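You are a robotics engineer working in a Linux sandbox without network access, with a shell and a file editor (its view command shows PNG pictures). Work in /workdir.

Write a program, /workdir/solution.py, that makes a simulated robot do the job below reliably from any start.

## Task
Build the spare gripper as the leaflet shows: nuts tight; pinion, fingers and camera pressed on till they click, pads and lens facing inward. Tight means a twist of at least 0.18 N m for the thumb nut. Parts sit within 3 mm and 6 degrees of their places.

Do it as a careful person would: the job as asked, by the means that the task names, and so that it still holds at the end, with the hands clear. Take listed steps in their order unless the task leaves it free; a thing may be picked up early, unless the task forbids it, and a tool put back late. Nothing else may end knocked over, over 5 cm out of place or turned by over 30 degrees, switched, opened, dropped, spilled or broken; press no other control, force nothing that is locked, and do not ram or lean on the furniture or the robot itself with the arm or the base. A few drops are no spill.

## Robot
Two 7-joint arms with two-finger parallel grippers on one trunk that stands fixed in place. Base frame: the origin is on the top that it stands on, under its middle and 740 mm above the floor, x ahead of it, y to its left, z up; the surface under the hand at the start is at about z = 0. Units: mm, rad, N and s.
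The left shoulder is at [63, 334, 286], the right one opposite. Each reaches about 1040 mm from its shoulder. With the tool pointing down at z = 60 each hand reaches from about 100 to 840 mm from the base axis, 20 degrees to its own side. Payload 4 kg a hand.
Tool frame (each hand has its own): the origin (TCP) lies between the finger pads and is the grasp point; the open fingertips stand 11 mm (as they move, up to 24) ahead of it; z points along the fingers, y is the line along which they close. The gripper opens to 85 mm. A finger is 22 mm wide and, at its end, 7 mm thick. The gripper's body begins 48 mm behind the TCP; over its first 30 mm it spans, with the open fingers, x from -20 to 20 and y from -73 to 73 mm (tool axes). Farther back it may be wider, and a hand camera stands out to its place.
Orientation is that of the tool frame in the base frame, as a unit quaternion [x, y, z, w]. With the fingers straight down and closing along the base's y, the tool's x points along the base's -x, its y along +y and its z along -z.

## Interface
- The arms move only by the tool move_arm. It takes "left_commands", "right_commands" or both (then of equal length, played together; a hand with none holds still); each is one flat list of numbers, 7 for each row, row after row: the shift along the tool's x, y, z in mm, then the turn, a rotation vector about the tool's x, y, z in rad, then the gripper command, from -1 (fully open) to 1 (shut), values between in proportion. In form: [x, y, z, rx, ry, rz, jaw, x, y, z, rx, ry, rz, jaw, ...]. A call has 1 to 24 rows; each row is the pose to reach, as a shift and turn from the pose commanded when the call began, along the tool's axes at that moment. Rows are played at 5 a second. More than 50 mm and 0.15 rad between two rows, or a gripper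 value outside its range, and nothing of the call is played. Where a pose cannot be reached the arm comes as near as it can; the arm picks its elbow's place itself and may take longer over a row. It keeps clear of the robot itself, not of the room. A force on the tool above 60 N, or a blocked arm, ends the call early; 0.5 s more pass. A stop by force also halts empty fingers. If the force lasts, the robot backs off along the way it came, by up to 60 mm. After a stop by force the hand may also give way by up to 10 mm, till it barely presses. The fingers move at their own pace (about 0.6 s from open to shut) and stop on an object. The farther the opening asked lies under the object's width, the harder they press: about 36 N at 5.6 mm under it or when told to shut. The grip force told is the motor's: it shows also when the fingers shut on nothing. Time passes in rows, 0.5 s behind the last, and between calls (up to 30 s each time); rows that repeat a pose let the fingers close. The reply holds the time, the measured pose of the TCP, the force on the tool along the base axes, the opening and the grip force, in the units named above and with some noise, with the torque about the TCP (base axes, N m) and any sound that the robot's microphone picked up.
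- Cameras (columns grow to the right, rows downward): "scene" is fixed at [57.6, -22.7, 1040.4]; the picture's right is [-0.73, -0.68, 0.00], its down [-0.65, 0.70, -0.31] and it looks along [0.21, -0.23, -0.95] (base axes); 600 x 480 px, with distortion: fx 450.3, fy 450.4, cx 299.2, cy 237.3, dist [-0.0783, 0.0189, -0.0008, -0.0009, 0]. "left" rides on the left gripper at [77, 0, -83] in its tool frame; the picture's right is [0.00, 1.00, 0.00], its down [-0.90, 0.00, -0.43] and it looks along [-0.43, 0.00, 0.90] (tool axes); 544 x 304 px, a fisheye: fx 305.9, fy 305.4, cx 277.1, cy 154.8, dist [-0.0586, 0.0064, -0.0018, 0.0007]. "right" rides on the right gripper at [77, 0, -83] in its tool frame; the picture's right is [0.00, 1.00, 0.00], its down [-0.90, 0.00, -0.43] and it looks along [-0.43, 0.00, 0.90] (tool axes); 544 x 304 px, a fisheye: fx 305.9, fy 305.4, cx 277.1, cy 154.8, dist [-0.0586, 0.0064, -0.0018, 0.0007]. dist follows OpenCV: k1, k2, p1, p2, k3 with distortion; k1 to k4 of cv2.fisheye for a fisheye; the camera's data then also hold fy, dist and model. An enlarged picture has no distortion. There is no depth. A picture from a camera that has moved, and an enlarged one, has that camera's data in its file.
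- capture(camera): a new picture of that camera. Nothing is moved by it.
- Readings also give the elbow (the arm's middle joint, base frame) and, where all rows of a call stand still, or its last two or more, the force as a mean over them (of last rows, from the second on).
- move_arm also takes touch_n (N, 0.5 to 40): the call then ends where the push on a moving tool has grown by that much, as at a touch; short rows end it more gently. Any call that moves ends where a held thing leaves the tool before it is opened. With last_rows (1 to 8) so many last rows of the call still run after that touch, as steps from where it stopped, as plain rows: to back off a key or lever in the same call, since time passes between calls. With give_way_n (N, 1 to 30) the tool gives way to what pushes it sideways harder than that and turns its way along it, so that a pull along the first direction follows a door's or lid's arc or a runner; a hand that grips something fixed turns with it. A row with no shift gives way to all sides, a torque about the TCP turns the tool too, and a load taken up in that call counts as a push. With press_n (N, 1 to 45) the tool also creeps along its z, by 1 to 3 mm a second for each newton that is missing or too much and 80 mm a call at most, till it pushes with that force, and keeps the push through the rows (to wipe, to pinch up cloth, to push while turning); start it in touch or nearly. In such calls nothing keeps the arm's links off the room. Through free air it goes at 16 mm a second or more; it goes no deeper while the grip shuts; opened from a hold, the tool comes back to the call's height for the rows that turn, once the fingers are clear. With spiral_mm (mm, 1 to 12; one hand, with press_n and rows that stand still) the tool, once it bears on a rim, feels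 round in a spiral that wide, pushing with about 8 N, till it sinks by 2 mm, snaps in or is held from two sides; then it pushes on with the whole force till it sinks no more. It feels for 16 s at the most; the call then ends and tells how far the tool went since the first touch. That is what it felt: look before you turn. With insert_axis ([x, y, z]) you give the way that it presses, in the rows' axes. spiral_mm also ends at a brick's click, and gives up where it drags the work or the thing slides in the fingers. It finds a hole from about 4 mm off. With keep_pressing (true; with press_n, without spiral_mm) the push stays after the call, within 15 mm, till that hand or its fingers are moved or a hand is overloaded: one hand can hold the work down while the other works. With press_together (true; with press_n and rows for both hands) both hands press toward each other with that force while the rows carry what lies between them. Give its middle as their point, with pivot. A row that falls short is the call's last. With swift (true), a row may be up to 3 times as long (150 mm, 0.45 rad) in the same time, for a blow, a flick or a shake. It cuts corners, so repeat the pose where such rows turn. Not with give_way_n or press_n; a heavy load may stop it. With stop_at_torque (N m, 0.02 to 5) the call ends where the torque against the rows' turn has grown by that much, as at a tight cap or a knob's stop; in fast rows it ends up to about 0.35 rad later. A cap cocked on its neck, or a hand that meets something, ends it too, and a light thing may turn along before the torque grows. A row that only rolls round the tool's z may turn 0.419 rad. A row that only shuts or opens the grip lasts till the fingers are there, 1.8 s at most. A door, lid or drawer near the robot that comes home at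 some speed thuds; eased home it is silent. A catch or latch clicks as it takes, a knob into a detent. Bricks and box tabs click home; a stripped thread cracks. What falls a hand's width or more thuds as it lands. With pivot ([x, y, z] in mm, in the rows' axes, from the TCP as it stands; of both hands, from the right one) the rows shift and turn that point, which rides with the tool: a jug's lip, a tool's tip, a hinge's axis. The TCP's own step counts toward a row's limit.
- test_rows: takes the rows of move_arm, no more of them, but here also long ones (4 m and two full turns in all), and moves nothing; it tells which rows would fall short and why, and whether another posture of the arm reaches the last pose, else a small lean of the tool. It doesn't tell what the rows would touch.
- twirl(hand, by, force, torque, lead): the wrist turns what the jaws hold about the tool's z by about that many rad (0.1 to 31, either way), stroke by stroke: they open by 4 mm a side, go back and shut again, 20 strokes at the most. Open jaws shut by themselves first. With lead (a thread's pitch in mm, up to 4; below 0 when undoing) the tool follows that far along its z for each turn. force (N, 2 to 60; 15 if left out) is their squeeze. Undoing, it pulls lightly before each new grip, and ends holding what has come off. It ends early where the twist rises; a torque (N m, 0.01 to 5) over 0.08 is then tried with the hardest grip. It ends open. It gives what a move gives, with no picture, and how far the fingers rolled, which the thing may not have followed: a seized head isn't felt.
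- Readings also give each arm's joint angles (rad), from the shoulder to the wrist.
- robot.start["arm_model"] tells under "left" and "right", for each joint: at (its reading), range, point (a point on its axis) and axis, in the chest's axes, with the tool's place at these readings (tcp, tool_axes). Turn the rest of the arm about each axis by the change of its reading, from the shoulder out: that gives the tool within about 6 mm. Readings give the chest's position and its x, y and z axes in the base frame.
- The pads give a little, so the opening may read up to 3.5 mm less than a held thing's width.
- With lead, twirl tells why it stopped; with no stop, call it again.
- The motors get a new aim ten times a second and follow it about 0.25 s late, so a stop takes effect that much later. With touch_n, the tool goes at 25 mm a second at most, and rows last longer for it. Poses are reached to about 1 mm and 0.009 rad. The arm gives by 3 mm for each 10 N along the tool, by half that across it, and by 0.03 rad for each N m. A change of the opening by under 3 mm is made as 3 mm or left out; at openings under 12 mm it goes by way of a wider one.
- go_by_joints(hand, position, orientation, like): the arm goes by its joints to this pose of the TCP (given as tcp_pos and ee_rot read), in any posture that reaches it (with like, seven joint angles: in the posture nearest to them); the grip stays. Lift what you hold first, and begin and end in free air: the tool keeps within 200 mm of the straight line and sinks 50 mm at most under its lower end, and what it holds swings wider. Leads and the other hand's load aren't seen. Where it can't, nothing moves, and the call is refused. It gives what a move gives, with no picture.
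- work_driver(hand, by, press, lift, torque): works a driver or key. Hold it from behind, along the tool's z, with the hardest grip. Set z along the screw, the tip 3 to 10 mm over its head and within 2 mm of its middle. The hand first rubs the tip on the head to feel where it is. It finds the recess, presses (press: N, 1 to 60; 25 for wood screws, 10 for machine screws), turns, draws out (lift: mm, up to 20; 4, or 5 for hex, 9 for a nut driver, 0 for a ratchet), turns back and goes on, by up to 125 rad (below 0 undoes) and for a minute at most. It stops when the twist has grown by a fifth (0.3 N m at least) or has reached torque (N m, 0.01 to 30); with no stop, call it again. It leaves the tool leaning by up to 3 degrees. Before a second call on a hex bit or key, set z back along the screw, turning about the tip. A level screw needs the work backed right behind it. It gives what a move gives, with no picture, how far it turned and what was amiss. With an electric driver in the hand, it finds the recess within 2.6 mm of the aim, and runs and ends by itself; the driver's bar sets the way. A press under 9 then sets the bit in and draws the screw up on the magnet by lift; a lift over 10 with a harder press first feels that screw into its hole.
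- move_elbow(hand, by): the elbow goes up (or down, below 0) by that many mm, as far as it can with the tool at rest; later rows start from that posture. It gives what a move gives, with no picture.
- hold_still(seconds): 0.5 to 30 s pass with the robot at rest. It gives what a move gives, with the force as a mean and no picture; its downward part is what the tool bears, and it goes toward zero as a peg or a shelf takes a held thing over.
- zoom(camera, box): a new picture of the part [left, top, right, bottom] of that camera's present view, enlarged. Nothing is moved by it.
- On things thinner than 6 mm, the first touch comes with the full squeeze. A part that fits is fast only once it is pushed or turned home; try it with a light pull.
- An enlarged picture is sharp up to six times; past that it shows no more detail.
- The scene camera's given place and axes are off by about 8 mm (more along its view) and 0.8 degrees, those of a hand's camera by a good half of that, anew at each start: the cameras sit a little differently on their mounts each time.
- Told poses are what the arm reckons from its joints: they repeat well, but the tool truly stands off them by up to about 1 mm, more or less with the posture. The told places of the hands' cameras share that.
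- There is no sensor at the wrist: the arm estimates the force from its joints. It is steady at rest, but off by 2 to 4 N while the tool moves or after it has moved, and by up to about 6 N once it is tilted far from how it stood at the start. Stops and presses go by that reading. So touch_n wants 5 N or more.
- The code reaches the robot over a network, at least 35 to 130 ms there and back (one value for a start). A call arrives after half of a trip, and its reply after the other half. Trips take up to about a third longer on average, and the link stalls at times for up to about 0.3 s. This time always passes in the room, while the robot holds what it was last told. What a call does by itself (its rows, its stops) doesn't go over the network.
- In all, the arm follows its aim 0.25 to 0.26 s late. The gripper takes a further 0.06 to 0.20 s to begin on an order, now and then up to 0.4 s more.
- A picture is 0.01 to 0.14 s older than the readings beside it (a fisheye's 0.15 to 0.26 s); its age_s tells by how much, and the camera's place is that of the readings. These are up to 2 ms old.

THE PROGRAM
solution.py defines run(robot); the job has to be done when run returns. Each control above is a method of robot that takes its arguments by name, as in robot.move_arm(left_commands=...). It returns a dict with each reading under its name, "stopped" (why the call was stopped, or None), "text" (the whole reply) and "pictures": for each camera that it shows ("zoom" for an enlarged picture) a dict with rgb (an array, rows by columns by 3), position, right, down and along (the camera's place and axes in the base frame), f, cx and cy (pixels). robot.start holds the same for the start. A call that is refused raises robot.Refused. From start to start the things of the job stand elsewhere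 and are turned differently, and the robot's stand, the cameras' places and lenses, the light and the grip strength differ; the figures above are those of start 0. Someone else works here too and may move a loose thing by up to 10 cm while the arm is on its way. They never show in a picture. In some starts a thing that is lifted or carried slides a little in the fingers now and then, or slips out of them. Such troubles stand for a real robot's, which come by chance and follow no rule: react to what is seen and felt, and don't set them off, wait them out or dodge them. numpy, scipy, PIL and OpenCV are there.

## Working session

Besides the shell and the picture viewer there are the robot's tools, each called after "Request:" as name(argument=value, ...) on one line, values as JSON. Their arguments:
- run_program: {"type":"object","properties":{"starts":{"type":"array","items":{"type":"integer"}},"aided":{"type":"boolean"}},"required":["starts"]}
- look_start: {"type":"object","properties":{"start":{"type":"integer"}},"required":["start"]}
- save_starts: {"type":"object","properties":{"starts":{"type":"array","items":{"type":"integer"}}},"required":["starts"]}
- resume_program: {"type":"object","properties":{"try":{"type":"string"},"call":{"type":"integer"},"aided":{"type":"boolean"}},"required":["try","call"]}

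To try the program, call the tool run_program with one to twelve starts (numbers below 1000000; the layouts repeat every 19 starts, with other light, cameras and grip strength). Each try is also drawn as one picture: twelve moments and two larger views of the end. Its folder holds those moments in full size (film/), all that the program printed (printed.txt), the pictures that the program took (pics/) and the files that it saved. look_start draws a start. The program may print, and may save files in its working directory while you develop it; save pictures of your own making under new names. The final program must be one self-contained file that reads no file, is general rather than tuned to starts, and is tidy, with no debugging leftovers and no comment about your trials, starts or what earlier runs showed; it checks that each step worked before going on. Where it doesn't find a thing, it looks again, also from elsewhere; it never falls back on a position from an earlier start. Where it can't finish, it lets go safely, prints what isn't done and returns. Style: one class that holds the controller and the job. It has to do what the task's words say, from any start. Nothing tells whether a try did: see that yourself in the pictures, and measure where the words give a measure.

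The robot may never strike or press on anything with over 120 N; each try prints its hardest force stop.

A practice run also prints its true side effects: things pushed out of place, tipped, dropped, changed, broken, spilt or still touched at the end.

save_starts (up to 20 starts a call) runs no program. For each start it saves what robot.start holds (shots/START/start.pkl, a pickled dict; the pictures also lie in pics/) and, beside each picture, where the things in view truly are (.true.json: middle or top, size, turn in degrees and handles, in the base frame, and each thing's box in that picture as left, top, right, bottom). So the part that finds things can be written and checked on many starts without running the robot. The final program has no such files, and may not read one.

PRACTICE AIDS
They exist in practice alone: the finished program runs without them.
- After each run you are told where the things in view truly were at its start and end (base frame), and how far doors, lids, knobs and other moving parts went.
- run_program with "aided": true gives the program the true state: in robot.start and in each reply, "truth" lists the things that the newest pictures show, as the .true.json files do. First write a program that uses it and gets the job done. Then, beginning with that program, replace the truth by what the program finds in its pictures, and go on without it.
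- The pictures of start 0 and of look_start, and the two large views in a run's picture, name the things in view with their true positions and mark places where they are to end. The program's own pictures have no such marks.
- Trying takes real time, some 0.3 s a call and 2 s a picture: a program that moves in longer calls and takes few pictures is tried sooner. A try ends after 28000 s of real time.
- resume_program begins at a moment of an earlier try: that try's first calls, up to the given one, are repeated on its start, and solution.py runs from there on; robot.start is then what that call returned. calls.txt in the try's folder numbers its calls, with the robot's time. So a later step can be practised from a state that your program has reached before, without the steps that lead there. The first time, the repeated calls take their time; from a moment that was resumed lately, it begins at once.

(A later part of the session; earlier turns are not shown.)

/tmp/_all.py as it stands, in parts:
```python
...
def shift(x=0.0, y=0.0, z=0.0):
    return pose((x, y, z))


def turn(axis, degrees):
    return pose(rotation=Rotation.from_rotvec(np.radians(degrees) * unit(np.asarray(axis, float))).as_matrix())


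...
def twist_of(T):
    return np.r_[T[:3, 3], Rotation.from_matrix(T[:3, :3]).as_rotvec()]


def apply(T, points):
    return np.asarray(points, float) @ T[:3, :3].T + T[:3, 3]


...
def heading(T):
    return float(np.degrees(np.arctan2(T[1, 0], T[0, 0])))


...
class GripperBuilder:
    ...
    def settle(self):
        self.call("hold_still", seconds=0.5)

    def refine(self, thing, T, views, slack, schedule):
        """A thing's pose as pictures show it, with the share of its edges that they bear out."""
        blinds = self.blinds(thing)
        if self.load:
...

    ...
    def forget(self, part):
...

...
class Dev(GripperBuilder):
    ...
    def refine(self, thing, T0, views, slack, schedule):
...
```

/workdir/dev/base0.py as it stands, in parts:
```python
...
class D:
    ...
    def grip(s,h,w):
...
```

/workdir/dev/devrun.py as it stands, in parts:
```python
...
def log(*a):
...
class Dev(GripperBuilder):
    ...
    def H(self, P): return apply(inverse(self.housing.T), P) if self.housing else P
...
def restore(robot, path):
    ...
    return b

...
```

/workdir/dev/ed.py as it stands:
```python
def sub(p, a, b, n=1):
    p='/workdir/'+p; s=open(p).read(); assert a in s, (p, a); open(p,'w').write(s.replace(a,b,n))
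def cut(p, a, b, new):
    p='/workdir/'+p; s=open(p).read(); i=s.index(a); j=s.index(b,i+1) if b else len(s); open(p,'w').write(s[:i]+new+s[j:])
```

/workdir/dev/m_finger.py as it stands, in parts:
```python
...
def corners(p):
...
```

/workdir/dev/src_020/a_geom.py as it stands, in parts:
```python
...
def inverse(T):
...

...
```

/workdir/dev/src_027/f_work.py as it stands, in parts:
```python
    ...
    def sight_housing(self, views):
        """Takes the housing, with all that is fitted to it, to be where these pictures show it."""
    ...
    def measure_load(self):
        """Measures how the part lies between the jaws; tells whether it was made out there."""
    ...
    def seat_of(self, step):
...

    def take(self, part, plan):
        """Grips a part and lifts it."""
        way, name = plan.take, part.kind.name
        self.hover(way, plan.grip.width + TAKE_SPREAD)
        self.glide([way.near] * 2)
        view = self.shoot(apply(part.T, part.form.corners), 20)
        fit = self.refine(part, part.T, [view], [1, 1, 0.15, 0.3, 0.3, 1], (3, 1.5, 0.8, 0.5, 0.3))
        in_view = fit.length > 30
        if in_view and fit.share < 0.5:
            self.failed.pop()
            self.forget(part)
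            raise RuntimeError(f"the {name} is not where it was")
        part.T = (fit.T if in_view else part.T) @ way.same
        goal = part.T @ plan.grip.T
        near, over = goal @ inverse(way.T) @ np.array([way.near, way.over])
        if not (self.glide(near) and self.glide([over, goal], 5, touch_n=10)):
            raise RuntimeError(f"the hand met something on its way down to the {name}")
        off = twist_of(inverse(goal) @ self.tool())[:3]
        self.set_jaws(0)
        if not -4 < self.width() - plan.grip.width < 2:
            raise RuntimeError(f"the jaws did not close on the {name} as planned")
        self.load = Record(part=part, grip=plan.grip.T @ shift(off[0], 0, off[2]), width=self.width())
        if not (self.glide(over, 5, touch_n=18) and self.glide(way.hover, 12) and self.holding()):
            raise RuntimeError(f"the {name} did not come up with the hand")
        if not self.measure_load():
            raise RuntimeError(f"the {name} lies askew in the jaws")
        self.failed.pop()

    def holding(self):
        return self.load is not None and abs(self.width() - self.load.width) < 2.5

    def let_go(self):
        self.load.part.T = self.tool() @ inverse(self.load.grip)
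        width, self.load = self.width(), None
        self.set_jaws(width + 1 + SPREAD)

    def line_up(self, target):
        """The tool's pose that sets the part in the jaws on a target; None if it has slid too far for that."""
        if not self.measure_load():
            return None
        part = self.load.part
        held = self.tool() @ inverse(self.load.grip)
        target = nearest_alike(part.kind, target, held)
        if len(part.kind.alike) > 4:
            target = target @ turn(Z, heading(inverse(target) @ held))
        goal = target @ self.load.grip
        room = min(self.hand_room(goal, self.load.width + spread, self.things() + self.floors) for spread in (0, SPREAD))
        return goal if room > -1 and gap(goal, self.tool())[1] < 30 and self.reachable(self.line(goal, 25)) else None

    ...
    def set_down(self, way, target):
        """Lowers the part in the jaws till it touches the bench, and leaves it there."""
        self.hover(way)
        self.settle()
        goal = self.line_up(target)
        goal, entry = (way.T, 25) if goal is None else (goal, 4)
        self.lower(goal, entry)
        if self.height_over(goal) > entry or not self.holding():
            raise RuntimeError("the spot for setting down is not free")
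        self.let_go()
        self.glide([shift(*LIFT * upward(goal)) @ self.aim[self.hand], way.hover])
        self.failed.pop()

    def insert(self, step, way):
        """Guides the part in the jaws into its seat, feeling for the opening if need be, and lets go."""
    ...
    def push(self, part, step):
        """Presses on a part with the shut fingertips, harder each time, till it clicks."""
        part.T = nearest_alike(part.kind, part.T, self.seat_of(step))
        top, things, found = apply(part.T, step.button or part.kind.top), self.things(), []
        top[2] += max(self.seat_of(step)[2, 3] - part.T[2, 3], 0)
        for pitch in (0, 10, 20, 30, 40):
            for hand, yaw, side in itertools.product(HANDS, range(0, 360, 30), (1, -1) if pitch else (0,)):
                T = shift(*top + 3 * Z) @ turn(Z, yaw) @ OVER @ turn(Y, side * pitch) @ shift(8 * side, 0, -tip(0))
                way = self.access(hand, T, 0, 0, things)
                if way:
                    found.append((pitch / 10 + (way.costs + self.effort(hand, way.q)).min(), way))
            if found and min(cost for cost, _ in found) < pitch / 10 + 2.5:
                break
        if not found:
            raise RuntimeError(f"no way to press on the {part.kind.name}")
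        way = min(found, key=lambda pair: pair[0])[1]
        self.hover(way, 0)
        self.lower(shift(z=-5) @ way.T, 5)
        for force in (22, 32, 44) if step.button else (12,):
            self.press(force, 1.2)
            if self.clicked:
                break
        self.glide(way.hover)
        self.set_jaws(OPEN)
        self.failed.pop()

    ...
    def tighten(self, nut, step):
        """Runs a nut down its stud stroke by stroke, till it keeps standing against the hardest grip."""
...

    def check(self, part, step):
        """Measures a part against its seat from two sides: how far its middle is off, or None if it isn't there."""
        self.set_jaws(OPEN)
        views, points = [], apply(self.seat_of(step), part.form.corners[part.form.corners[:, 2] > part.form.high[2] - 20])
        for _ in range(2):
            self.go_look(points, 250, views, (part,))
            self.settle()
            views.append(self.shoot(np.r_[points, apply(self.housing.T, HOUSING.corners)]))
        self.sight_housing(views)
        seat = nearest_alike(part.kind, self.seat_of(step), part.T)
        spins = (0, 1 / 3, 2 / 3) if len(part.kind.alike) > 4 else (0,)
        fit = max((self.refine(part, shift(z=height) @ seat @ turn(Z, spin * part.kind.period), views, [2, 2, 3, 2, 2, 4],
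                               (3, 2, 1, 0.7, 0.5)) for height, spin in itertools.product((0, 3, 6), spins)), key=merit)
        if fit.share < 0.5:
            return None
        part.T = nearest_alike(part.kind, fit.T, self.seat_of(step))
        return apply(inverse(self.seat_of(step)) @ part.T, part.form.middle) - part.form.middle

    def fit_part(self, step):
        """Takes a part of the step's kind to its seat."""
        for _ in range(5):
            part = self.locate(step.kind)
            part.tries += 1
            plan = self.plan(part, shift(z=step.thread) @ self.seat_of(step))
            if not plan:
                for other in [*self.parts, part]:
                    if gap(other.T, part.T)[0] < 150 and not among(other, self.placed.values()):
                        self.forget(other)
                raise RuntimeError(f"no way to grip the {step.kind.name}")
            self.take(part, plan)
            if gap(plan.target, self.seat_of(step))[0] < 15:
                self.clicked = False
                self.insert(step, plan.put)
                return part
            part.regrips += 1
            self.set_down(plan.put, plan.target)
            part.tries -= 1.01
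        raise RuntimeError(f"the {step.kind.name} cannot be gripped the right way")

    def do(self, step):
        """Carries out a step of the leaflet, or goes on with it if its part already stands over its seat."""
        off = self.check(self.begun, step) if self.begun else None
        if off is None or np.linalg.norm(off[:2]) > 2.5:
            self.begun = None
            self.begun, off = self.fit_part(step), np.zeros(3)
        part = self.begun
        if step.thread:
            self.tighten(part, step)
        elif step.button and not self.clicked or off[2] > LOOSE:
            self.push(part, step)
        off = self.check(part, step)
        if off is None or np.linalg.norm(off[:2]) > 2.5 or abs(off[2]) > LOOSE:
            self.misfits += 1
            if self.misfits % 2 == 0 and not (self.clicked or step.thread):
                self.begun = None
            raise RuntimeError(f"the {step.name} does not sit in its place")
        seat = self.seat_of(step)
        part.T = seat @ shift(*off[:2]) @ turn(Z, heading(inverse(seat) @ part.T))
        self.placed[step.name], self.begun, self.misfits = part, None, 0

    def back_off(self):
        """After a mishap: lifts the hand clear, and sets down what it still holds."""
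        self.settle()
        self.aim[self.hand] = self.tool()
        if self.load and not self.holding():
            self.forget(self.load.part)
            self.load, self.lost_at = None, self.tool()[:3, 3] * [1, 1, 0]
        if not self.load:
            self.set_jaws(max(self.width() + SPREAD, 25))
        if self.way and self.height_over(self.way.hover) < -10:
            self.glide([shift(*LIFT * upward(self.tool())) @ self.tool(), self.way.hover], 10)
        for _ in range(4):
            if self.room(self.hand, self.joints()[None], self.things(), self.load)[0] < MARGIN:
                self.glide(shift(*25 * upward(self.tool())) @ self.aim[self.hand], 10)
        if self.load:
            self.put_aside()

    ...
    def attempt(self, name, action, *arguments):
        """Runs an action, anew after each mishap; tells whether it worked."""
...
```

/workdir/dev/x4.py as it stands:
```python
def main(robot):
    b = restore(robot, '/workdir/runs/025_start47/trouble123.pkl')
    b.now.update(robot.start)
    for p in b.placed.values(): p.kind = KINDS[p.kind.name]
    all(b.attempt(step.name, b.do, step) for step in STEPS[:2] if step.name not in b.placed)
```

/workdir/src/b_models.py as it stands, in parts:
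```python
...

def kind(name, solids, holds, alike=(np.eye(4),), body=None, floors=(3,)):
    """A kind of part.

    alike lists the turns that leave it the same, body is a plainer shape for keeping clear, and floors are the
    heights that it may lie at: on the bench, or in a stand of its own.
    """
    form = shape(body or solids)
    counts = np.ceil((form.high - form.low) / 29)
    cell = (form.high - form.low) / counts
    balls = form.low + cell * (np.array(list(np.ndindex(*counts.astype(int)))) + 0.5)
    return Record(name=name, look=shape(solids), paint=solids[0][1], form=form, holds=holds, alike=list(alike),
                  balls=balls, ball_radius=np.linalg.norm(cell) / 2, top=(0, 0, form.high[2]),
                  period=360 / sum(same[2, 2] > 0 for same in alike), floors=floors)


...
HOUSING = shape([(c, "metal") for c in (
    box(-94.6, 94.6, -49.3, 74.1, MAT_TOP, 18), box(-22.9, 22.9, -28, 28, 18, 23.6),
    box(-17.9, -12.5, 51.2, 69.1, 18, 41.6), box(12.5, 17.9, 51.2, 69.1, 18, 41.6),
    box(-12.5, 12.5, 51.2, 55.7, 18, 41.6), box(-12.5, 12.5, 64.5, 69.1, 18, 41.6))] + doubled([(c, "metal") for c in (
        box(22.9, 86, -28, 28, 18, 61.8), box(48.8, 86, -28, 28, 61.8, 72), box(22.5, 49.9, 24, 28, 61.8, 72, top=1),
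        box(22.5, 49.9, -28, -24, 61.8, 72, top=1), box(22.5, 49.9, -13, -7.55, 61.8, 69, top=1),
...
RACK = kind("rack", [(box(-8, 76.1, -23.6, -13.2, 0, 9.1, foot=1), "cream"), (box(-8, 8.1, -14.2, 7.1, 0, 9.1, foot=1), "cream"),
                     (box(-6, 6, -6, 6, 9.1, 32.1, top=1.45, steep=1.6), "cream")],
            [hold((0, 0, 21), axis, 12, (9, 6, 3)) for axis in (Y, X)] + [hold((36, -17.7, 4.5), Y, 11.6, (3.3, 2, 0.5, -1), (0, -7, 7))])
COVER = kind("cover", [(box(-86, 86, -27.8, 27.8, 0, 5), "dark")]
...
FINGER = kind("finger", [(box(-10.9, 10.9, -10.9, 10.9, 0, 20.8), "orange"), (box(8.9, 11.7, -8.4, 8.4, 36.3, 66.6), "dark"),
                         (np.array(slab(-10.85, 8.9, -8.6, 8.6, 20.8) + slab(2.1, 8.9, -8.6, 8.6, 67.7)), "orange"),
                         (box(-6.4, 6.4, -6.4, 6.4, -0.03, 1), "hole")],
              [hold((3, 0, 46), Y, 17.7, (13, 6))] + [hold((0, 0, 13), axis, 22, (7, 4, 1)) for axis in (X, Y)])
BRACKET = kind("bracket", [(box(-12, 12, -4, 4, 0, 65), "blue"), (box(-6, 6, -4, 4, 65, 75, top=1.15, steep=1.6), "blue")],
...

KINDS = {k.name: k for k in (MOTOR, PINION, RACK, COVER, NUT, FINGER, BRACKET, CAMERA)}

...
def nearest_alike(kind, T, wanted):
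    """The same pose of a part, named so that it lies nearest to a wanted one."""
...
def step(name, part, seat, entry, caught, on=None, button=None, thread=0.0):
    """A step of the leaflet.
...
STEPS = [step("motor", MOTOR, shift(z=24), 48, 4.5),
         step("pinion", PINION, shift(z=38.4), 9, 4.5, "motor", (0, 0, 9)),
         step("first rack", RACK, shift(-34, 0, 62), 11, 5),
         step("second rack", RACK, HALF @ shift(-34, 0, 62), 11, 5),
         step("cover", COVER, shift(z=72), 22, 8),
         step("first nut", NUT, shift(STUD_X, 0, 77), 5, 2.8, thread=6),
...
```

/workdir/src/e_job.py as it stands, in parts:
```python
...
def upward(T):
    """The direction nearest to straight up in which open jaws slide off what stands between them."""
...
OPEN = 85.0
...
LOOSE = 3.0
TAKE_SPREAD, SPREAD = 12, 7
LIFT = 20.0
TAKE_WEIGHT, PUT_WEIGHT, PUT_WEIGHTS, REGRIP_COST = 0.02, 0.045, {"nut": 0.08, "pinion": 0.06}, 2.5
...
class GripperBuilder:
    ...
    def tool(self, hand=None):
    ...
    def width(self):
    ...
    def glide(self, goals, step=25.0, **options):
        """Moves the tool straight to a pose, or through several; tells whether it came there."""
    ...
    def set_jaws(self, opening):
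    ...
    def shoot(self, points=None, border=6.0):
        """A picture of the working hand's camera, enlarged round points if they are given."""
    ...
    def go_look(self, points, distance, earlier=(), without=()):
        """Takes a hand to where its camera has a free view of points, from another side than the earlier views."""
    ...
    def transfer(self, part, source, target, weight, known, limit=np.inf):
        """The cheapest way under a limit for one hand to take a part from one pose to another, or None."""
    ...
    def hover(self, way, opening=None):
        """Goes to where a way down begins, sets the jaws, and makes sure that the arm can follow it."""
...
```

```bash
cd /workdir && cat > /tmp/e.py <<'EOF'
exec(open('/workdir/dev/ed.py').read())
f='src/f_work.py'
cut(f,'    def take(self','    def holding(self','''    def grasp(self, part, plan):
        """Closes the jaws on a part, after a last look at it; gives the pose over it."""
        way, name = plan.take, part.kind.name
        self.hover(way, plan.grip.width + TAKE_SPREAD)
        self.glide([way.near] * 2)
        view = self.shoot(apply(part.T, part.form.corners), 20)
        fit = self.refine(part, part.T, [view], [1, 1, 0.15, 0.3, 0.3, 1], (3, 1.5, 0.8, 0.5, 0.3))
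        in_view = fit.length > 30
        if in_view and fit.share < 0.5:
            self.failed.pop()
            self.forget(part)
            raise RuntimeError(f"the {name} is not where it was")
        part.T = (fit.T if in_view else part.T) @ way.same
        goal = part.T @ plan.grip.T
        near, over = goal @ inverse(way.T) @ np.array([way.near, way.over])
        if not (self.glide(near) and self.glide([over, goal], 5, touch_n=10)):
            raise RuntimeError(f"the hand met something on its way down to the {name}")
        off = twist_of(inverse(goal) @ self.tool())[:3]
        self.set_jaws(0)
        if not -4 < self.width() - plan.grip.width < 2:
            raise RuntimeError(f"the jaws did not close on the {name} as planned")
        self.load = Record(part=part, grip=plan.grip.T @ shift(off[0], 0, off[2]), width=self.width())
        return over

    def take(self, part, plan):
        """Grips a part and lifts it."""
        over = self.grasp(part, plan)
        if not (self.glide(over, 5, touch_n=18) and self.glide(plan.take.hover, 12) and self.holding()):
            raise RuntimeError(f"the {part.kind.name} did not come up with the hand")
        if not self.measure_load():
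            raise RuntimeError(f"the {part.kind.name} lies askew in the jaws")
        self.failed.pop()

    def slide(self, part, distance):
        """Moves a fitted part along the racks' guides."""
        plan = self.transfer(part, part.T, part.T, TAKE_WEIGHT, {})
        if not plan:
            raise RuntimeError(f"no way to move the {part.kind.name}")
        self.grasp(part, plan)
        self.glide(shift(*distance * part.T[:3, 0]) @ self.aim[self.hand], 0.5, touch_n=15)
        self.let_go()

''')
cut(f,'    def let_go(self','    def line_up(self','''    def let_go(self):
        """Opens the jaws and goes back up the way that the hand came down."""
        self.load.part.T = self.tool() @ inverse(self.load.grip)
        width, self.load = self.width(), None
        self.set_jaws(width + 1 + SPREAD)
        self.glide([shift(*LIFT * upward(self.tool())) @ self.aim[self.hand], self.way.hover])
        self.failed.pop()

''')
sub(f,'''        self.let_go()
        self.glide([shift(*LIFT * upward(goal)) @ self.aim[self.hand], way.hover])
        self.failed.pop()
''','''        self.let_go()
''')
sub(f,'''                self.let_go()
                self.glide([shift(*LIFT * upward(goal)) @ self.aim[self.hand], way.hover])
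                self.failed.pop()
                return
''','''                return self.let_go()
''')
sub(f,'(22, 32, 44) if','(14, 22, 32, 44) if')
cut(f,'    def check(self','    def fit_part(self','''    def place_of(self, step):
        """Where the leaflet wants a step's part to end."""
        return next((self.place_of(base) for base in STEPS if base.name == step.on), self.housing.T) @ step.seat

    def check(self, part, step):
        """Measures a part from two sides: how far its middle is off its place, or None if it isn't on its seat."""
        self.set_jaws(OPEN)
        views, points = [], apply(self.seat_of(step), part.form.corners[part.form.corners[:, 2] > part.form.high[2] - 20])
        for _ in range(2):
            self.go_look(points, 250, views, (part,))
            self.settle()
            views.append(self.shoot(np.r_[points, apply(self.housing.T, HOUSING.corners)]))
        self.sight_housing(views)
        place = self.place_of(step)
        seat = nearest_alike(part.kind, self.seat_of(step), part.T)
        starts = [seat @ turn(Z, spin * part.kind.period) for spin in ((0, 1 / 3, 2 / 3) if len(part.kind.alike) > 4 else (0,))]
        starts += [seat @ shift(x) for x in (-4, 4) if part.kind in SLIDERS]
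        fit = max((self.refine(part, shift(z=height) @ start, views, [2, 2, 3, 2, 2, 4], (3, 2, 1, 0.7, 0.5))
                   for height, start in itertools.product((0, 3, 6), starts)), key=merit)
        T = nearest_alike(part.kind, fit.T, place)
        off = apply(inverse(place) @ T, part.form.middle) - part.form.middle
        if fit.share < 0.5 or np.hypot(off[0] * (part.kind not in SLIDERS), off[1]) > 3:
            return None
        part.T = T
        return off

''')
cut(f,'    def do(self','    def back_off(self','''    def do(self, step):
        """Carries out a step of the leaflet, or goes on with it if its part already stands on its seat."""
        off = self.check(self.begun, step) if self.begun else None
        if off is None:
            self.begun = None
            self.begun, off = self.fit_part(step), np.zeros(3)
        part = self.begun
        if step.thread:
            self.tighten(part, step)
        elif step.button and not self.clicked or off[2] > LOOSE:
            self.push(part, step)
        off = self.check(part, step)
        for _ in range(3):
            if off is not None and part.kind in SLIDERS and abs(off[0]) > 2 and off[2] < LOOSE:
                self.slide(part, -off[0])
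                off = self.check(part, step)
        if off is None or np.abs(off).max() > LOOSE or step.button and not self.clicked:
            self.misfits += 1
            if self.misfits % 2 == 0 and not (self.clicked or step.thread):
                self.begun = None
            raise RuntimeError(f"the {step.name} does not sit in its place")
        place = self.place_of(step)
        part.T = place @ shift(*off[:2]) @ turn(Z, heading(inverse(place) @ part.T))
        self.placed[step.name], self.begun, self.misfits = part, None, 0

''')
sub('src/b_models.py','''KINDS = {k.name''','''SLIDERS = (RACK, FINGER)
KINDS = {k.name''')
EOF
python /tmp/e.py; grep -n "SLIDERS" src/*.py
```

```text
src/b_models.py:81:SLIDERS = (RACK, FINGER)
src/f_work.py:263:        starts += [seat @ shift(x) for x in (-4, 4) if part.kind in SLIDERS]
src/f_work.py:268:        if fit.share < 0.5 or np.hypot(off[0] * (part.kind not in SLIDERS), off[1]) > 3:
src/f_work.py:307:            if off is not None and part.kind in SLIDERS and abs(off[0]) > 2 and off[2] < LOOSE:
```

```bash
cd /workdir && cat > /tmp/e.py <<'EOF'
exec(open('/workdir/dev/ed.py').read())
f='src/b_models.py'
sub(f,'SLIDERS = (RACK, FINGER)\n','')
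sub(f,'body=None, floors=(3,)):','body=None, floors=(3,), slides=False):')
sub(f,'''    heights that it may lie at: on the bench, or in a stand of its own.
''','''    heights that it may lie at: on the bench, or in a stand of its own. Some kinds slide along x once they are fitted.
''')
sub(f,'floors=floors)','floors=floors, slides=slides)')
sub(f,'(0, -7, 7))])','(0, -7, 7))],\n            slides=True)')
sub(f,'for axis in (X, Y)])','for axis in (X, Y)], slides=True)')
f='src/f_work.py'
sub(f,'if part.kind in SLIDERS]','if part.kind.slides]')
sub(f,'(part.kind not in SLIDERS), off[1]) > 3:\n            return None','(not part.kind.slides), off[1]) > 3:\n            return np.zeros(3) if self.clicked else None')
sub(f,'part.kind in SLIDERS and','part.kind.slides and')
sub(f,'''"""Measures a part from two sides: how far its middle is off its place, or None if it isn't on its seat."""''','''"""Measures a part from two sides: how far its middle is off its place; None if neither seen nor heard there."""''')
open('/workdir/dev/x4.py','w').write('''def main(robot):
    b = restore(robot, '/workdir/runs/027_start57/trouble713.pkl')
    b.now.update(robot.start)
    b.attempt('second finger', b.do, STEPS[8])
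    log([(t['name'], b.H(t['centre'])) for t in b.now['truth'] if 'finger' in t['name']])
''')
EOF
python /tmp/e.py; python dev/build.py devrun.py x4.py; sed -n 712,714p runs/027_start57/calls.txt
```

```text
712 1272.3 s hold_still
713 1273.1 s move_arm
714 1273.9 s move_arm
```

Request:
resume_program(try="027_start57", call=713, aided=true)

```text
start 57: the program ran to its end; ended at 1319 s after 34 calls; force stops 0; side effects: none; picture: runs/028_start57/film.png
truly, at the start (base frame, mm): servo motor middle [138.0, -155.0, 26.0], turned -90.0 degrees; toothed rack middle [440.0, -404.0, 16.0], turned -98.0 degrees; toothed rack middle [387.0, -90.0, 20.0], turned 56.0 degrees; slotted cover middle [337.0, -360.0, 21.0], turned -90.0 degrees; camera bracket middle [257.0, -410.0, 47.0], turned -90.0 degrees; thumb nut middle [101.0, 81.0, 8.0], turned -44.0 degrees; gripper finger middle [191.0, -482.0, 13.0], turned -150.0 degrees; thumb nut middle [69.0, -137.0, 8.0], turned -160.0 degrees; gripper finger middle [265.0, -324.0, 16.0], turned 143.0 degrees; brass pinion middle [378.0, 61.0, 9.0], turned 134.0 degrees; wrist camera middle [424.0, -261.0, 15.0], turned -161.0 degrees; gripper leaflet middle [586.0, -92.0, 133.0], turned -97.0 degrees; small peg board middle [262.0, 191.0, 79.0], turned 180.0 degrees; gripper housing middle [249.0, -170.0, 47.0], turned -90.0 degrees
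truly, at the end (base frame, mm): servo motor middle [237.0, -170.0, 47.0], turned -90.0 degrees; toothed rack middle [245.0, -170.0, 78.0], turned 91.0 degrees; toothed rack middle [229.0, -169.0, 78.0], turned -90.0 degrees; slotted cover middle [237.0, -169.0, 75.0], turned -90.0 degrees; camera bracket middle [257.0, -410.0, 47.0], turned -90.0 degrees; thumb nut middle [237.0, -96.0, 85.0], turned -57.0 degrees; gripper finger middle [237.0, -136.0, 112.0], turned -90.0 degrees; thumb nut middle [237.0, -244.0, 85.0], turned -176.0 degrees; gripper finger middle [237.0, -203.0, 112.0], turned 92.0 degrees; brass pinion middle [237.0, -170.0, 67.0], turned 120.0 degrees; wrist camera middle [424.0, -261.0, 15.0], turned -161.0 degrees; gripper housing middle [249.0, -170.0, 47.0], turned -90.0 degrees; small peg board middle [262.0, 191.0, 79.0], turned 180.0 degrees; gripper leaflet middle [586.0, -92.0, 133.0], turned -97.0 degrees; hexagon plug middle [211.0, 238.0, 18.0], turned -90.0 degrees
```

```bash
cd /workdir && grep -v "hold_\|every row\|go_by" runs/028_start57/log.txt | sed 's/ M \[[^]]*\]//' | cut -c1-190
```

```text
===== second finger 1270.20
  #715 1272.10 move_ l  [-43.3   -1.54 276.61] lean 29 F [0.3, 0.7, 0.0] w 85.10 g 0.00  
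  #716 1272.80 move_ l  [-43.3   -1.54 276.71] lean 29 F [0.3, 0.8, 0.0] w 85.10 g 0.10  
fit 112 housing share 0.88 len 2156 change [ 0.32 -0.25  0.36 -0.06 -0.04  0.02]
CHECK 113 second finger [2.66 0.1  2.36] tilt 0.4 share 0.90 clicked True TRUE [ 0.4 -0.3 -2. ] tilt 0
  #723 1282.00 move_ l  [ -9.58 -59.34 277.31] lean 30 F [0.2, -0.9, -1.0] w 85.10 g 0.00  
fit 114 housing share 0.87 len 2220 change [ 0.51 -0.14  0.36 -0.04 -0.05  0.02]
CHECK 115 second finger [2.48 0.15 2.28] tilt 0.4 share 0.89 clicked True TRUE [ 0.4  0.1 -1.9] tilt 0
  #731 1296.70 move_ l  [ 28.61  -0.87 192.64] lean 1 F [-0.2, -0.2, 0.7] w 29.60 g 0.00  
  #733 1297.70 move_ l  [ 28.61  -0.87 192.64] lean 0 F [0.0, 0.0, 0.5] w 29.60 g 0.00  
fit 116 finger share 0.82 len 209 change [-0.28 -0.02 -0.01  0.08 -0.33 -0.01]
  #735 1298.80 move_ l  [ 29.31  -0.07 191.94] lean 0 F [0.3, 0.1, 0.4] w 29.60 g 0.10  
  #736 1301.80 move_ l {'touch_n': 10} [ 28.65  -0.12 137.24] lean 0 F [0.0, 0.4, 0.2] w 29.60 g 0.00  
  #737 1303.00 move_ l  [ 28.65  -0.12 137.44] lean 0 F [0.0, 0.3, 0.3] w 18.10 g 26.90  
  #738 1304.50 move_ l {'touch_n': 15} [ 31.15   0.08 137.54] lean 0 F [1.0, -0.1, -0.4] w 18.10 g 27.70  
  #739 1305.50 move_ l  [ 31.25   0.08 137.54] lean 0 F [0.9, -0.1, -0.4] w 25.90 g 0.10  
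  #740 1306.70 move_ l  [ 28.61  -0.78 192.74] lean 0 F [-0.8, -1.4, 0.0] w 25.90 g 0.10  
  #741 1308.00 move_ l  [ 28.31  -0.18 192.64] lean 0 F [-0.4, -1.3, 0.4] w 85.10 g 0.00  
fit 117 housing share 0.85 len 1800 change [ 0.39 -0.15  0.63 -0.01 -0.    0.06]
CHECK 118 second finger [ 0.08 -0.44  1.05] tilt 0.2 share 0.87 clicked True TRUE [-0.2  0.5 -0.9] tilt 0
SAVED second_finger call 747
[('gripper finger', array([-33.95,   0.25, 112.02])), ('gripper finger', array([ 33.05,   0.25, 111.99]))]
real 49.99 3.58
```

```bash
cd /workdir && cat > /tmp/e.py <<'EOF'
exec(open('/workdir/dev/ed.py').read())
sub('src/f_work.py','''        part.T = T
        return off
''','''        part.T = T
        return off * [1, 1, not self.clicked]
''')
EOF
python /tmp/e.py; python dev/build.py devrun.py x1.py && cp -r src dev/src_029
```

```text
(no output)
```

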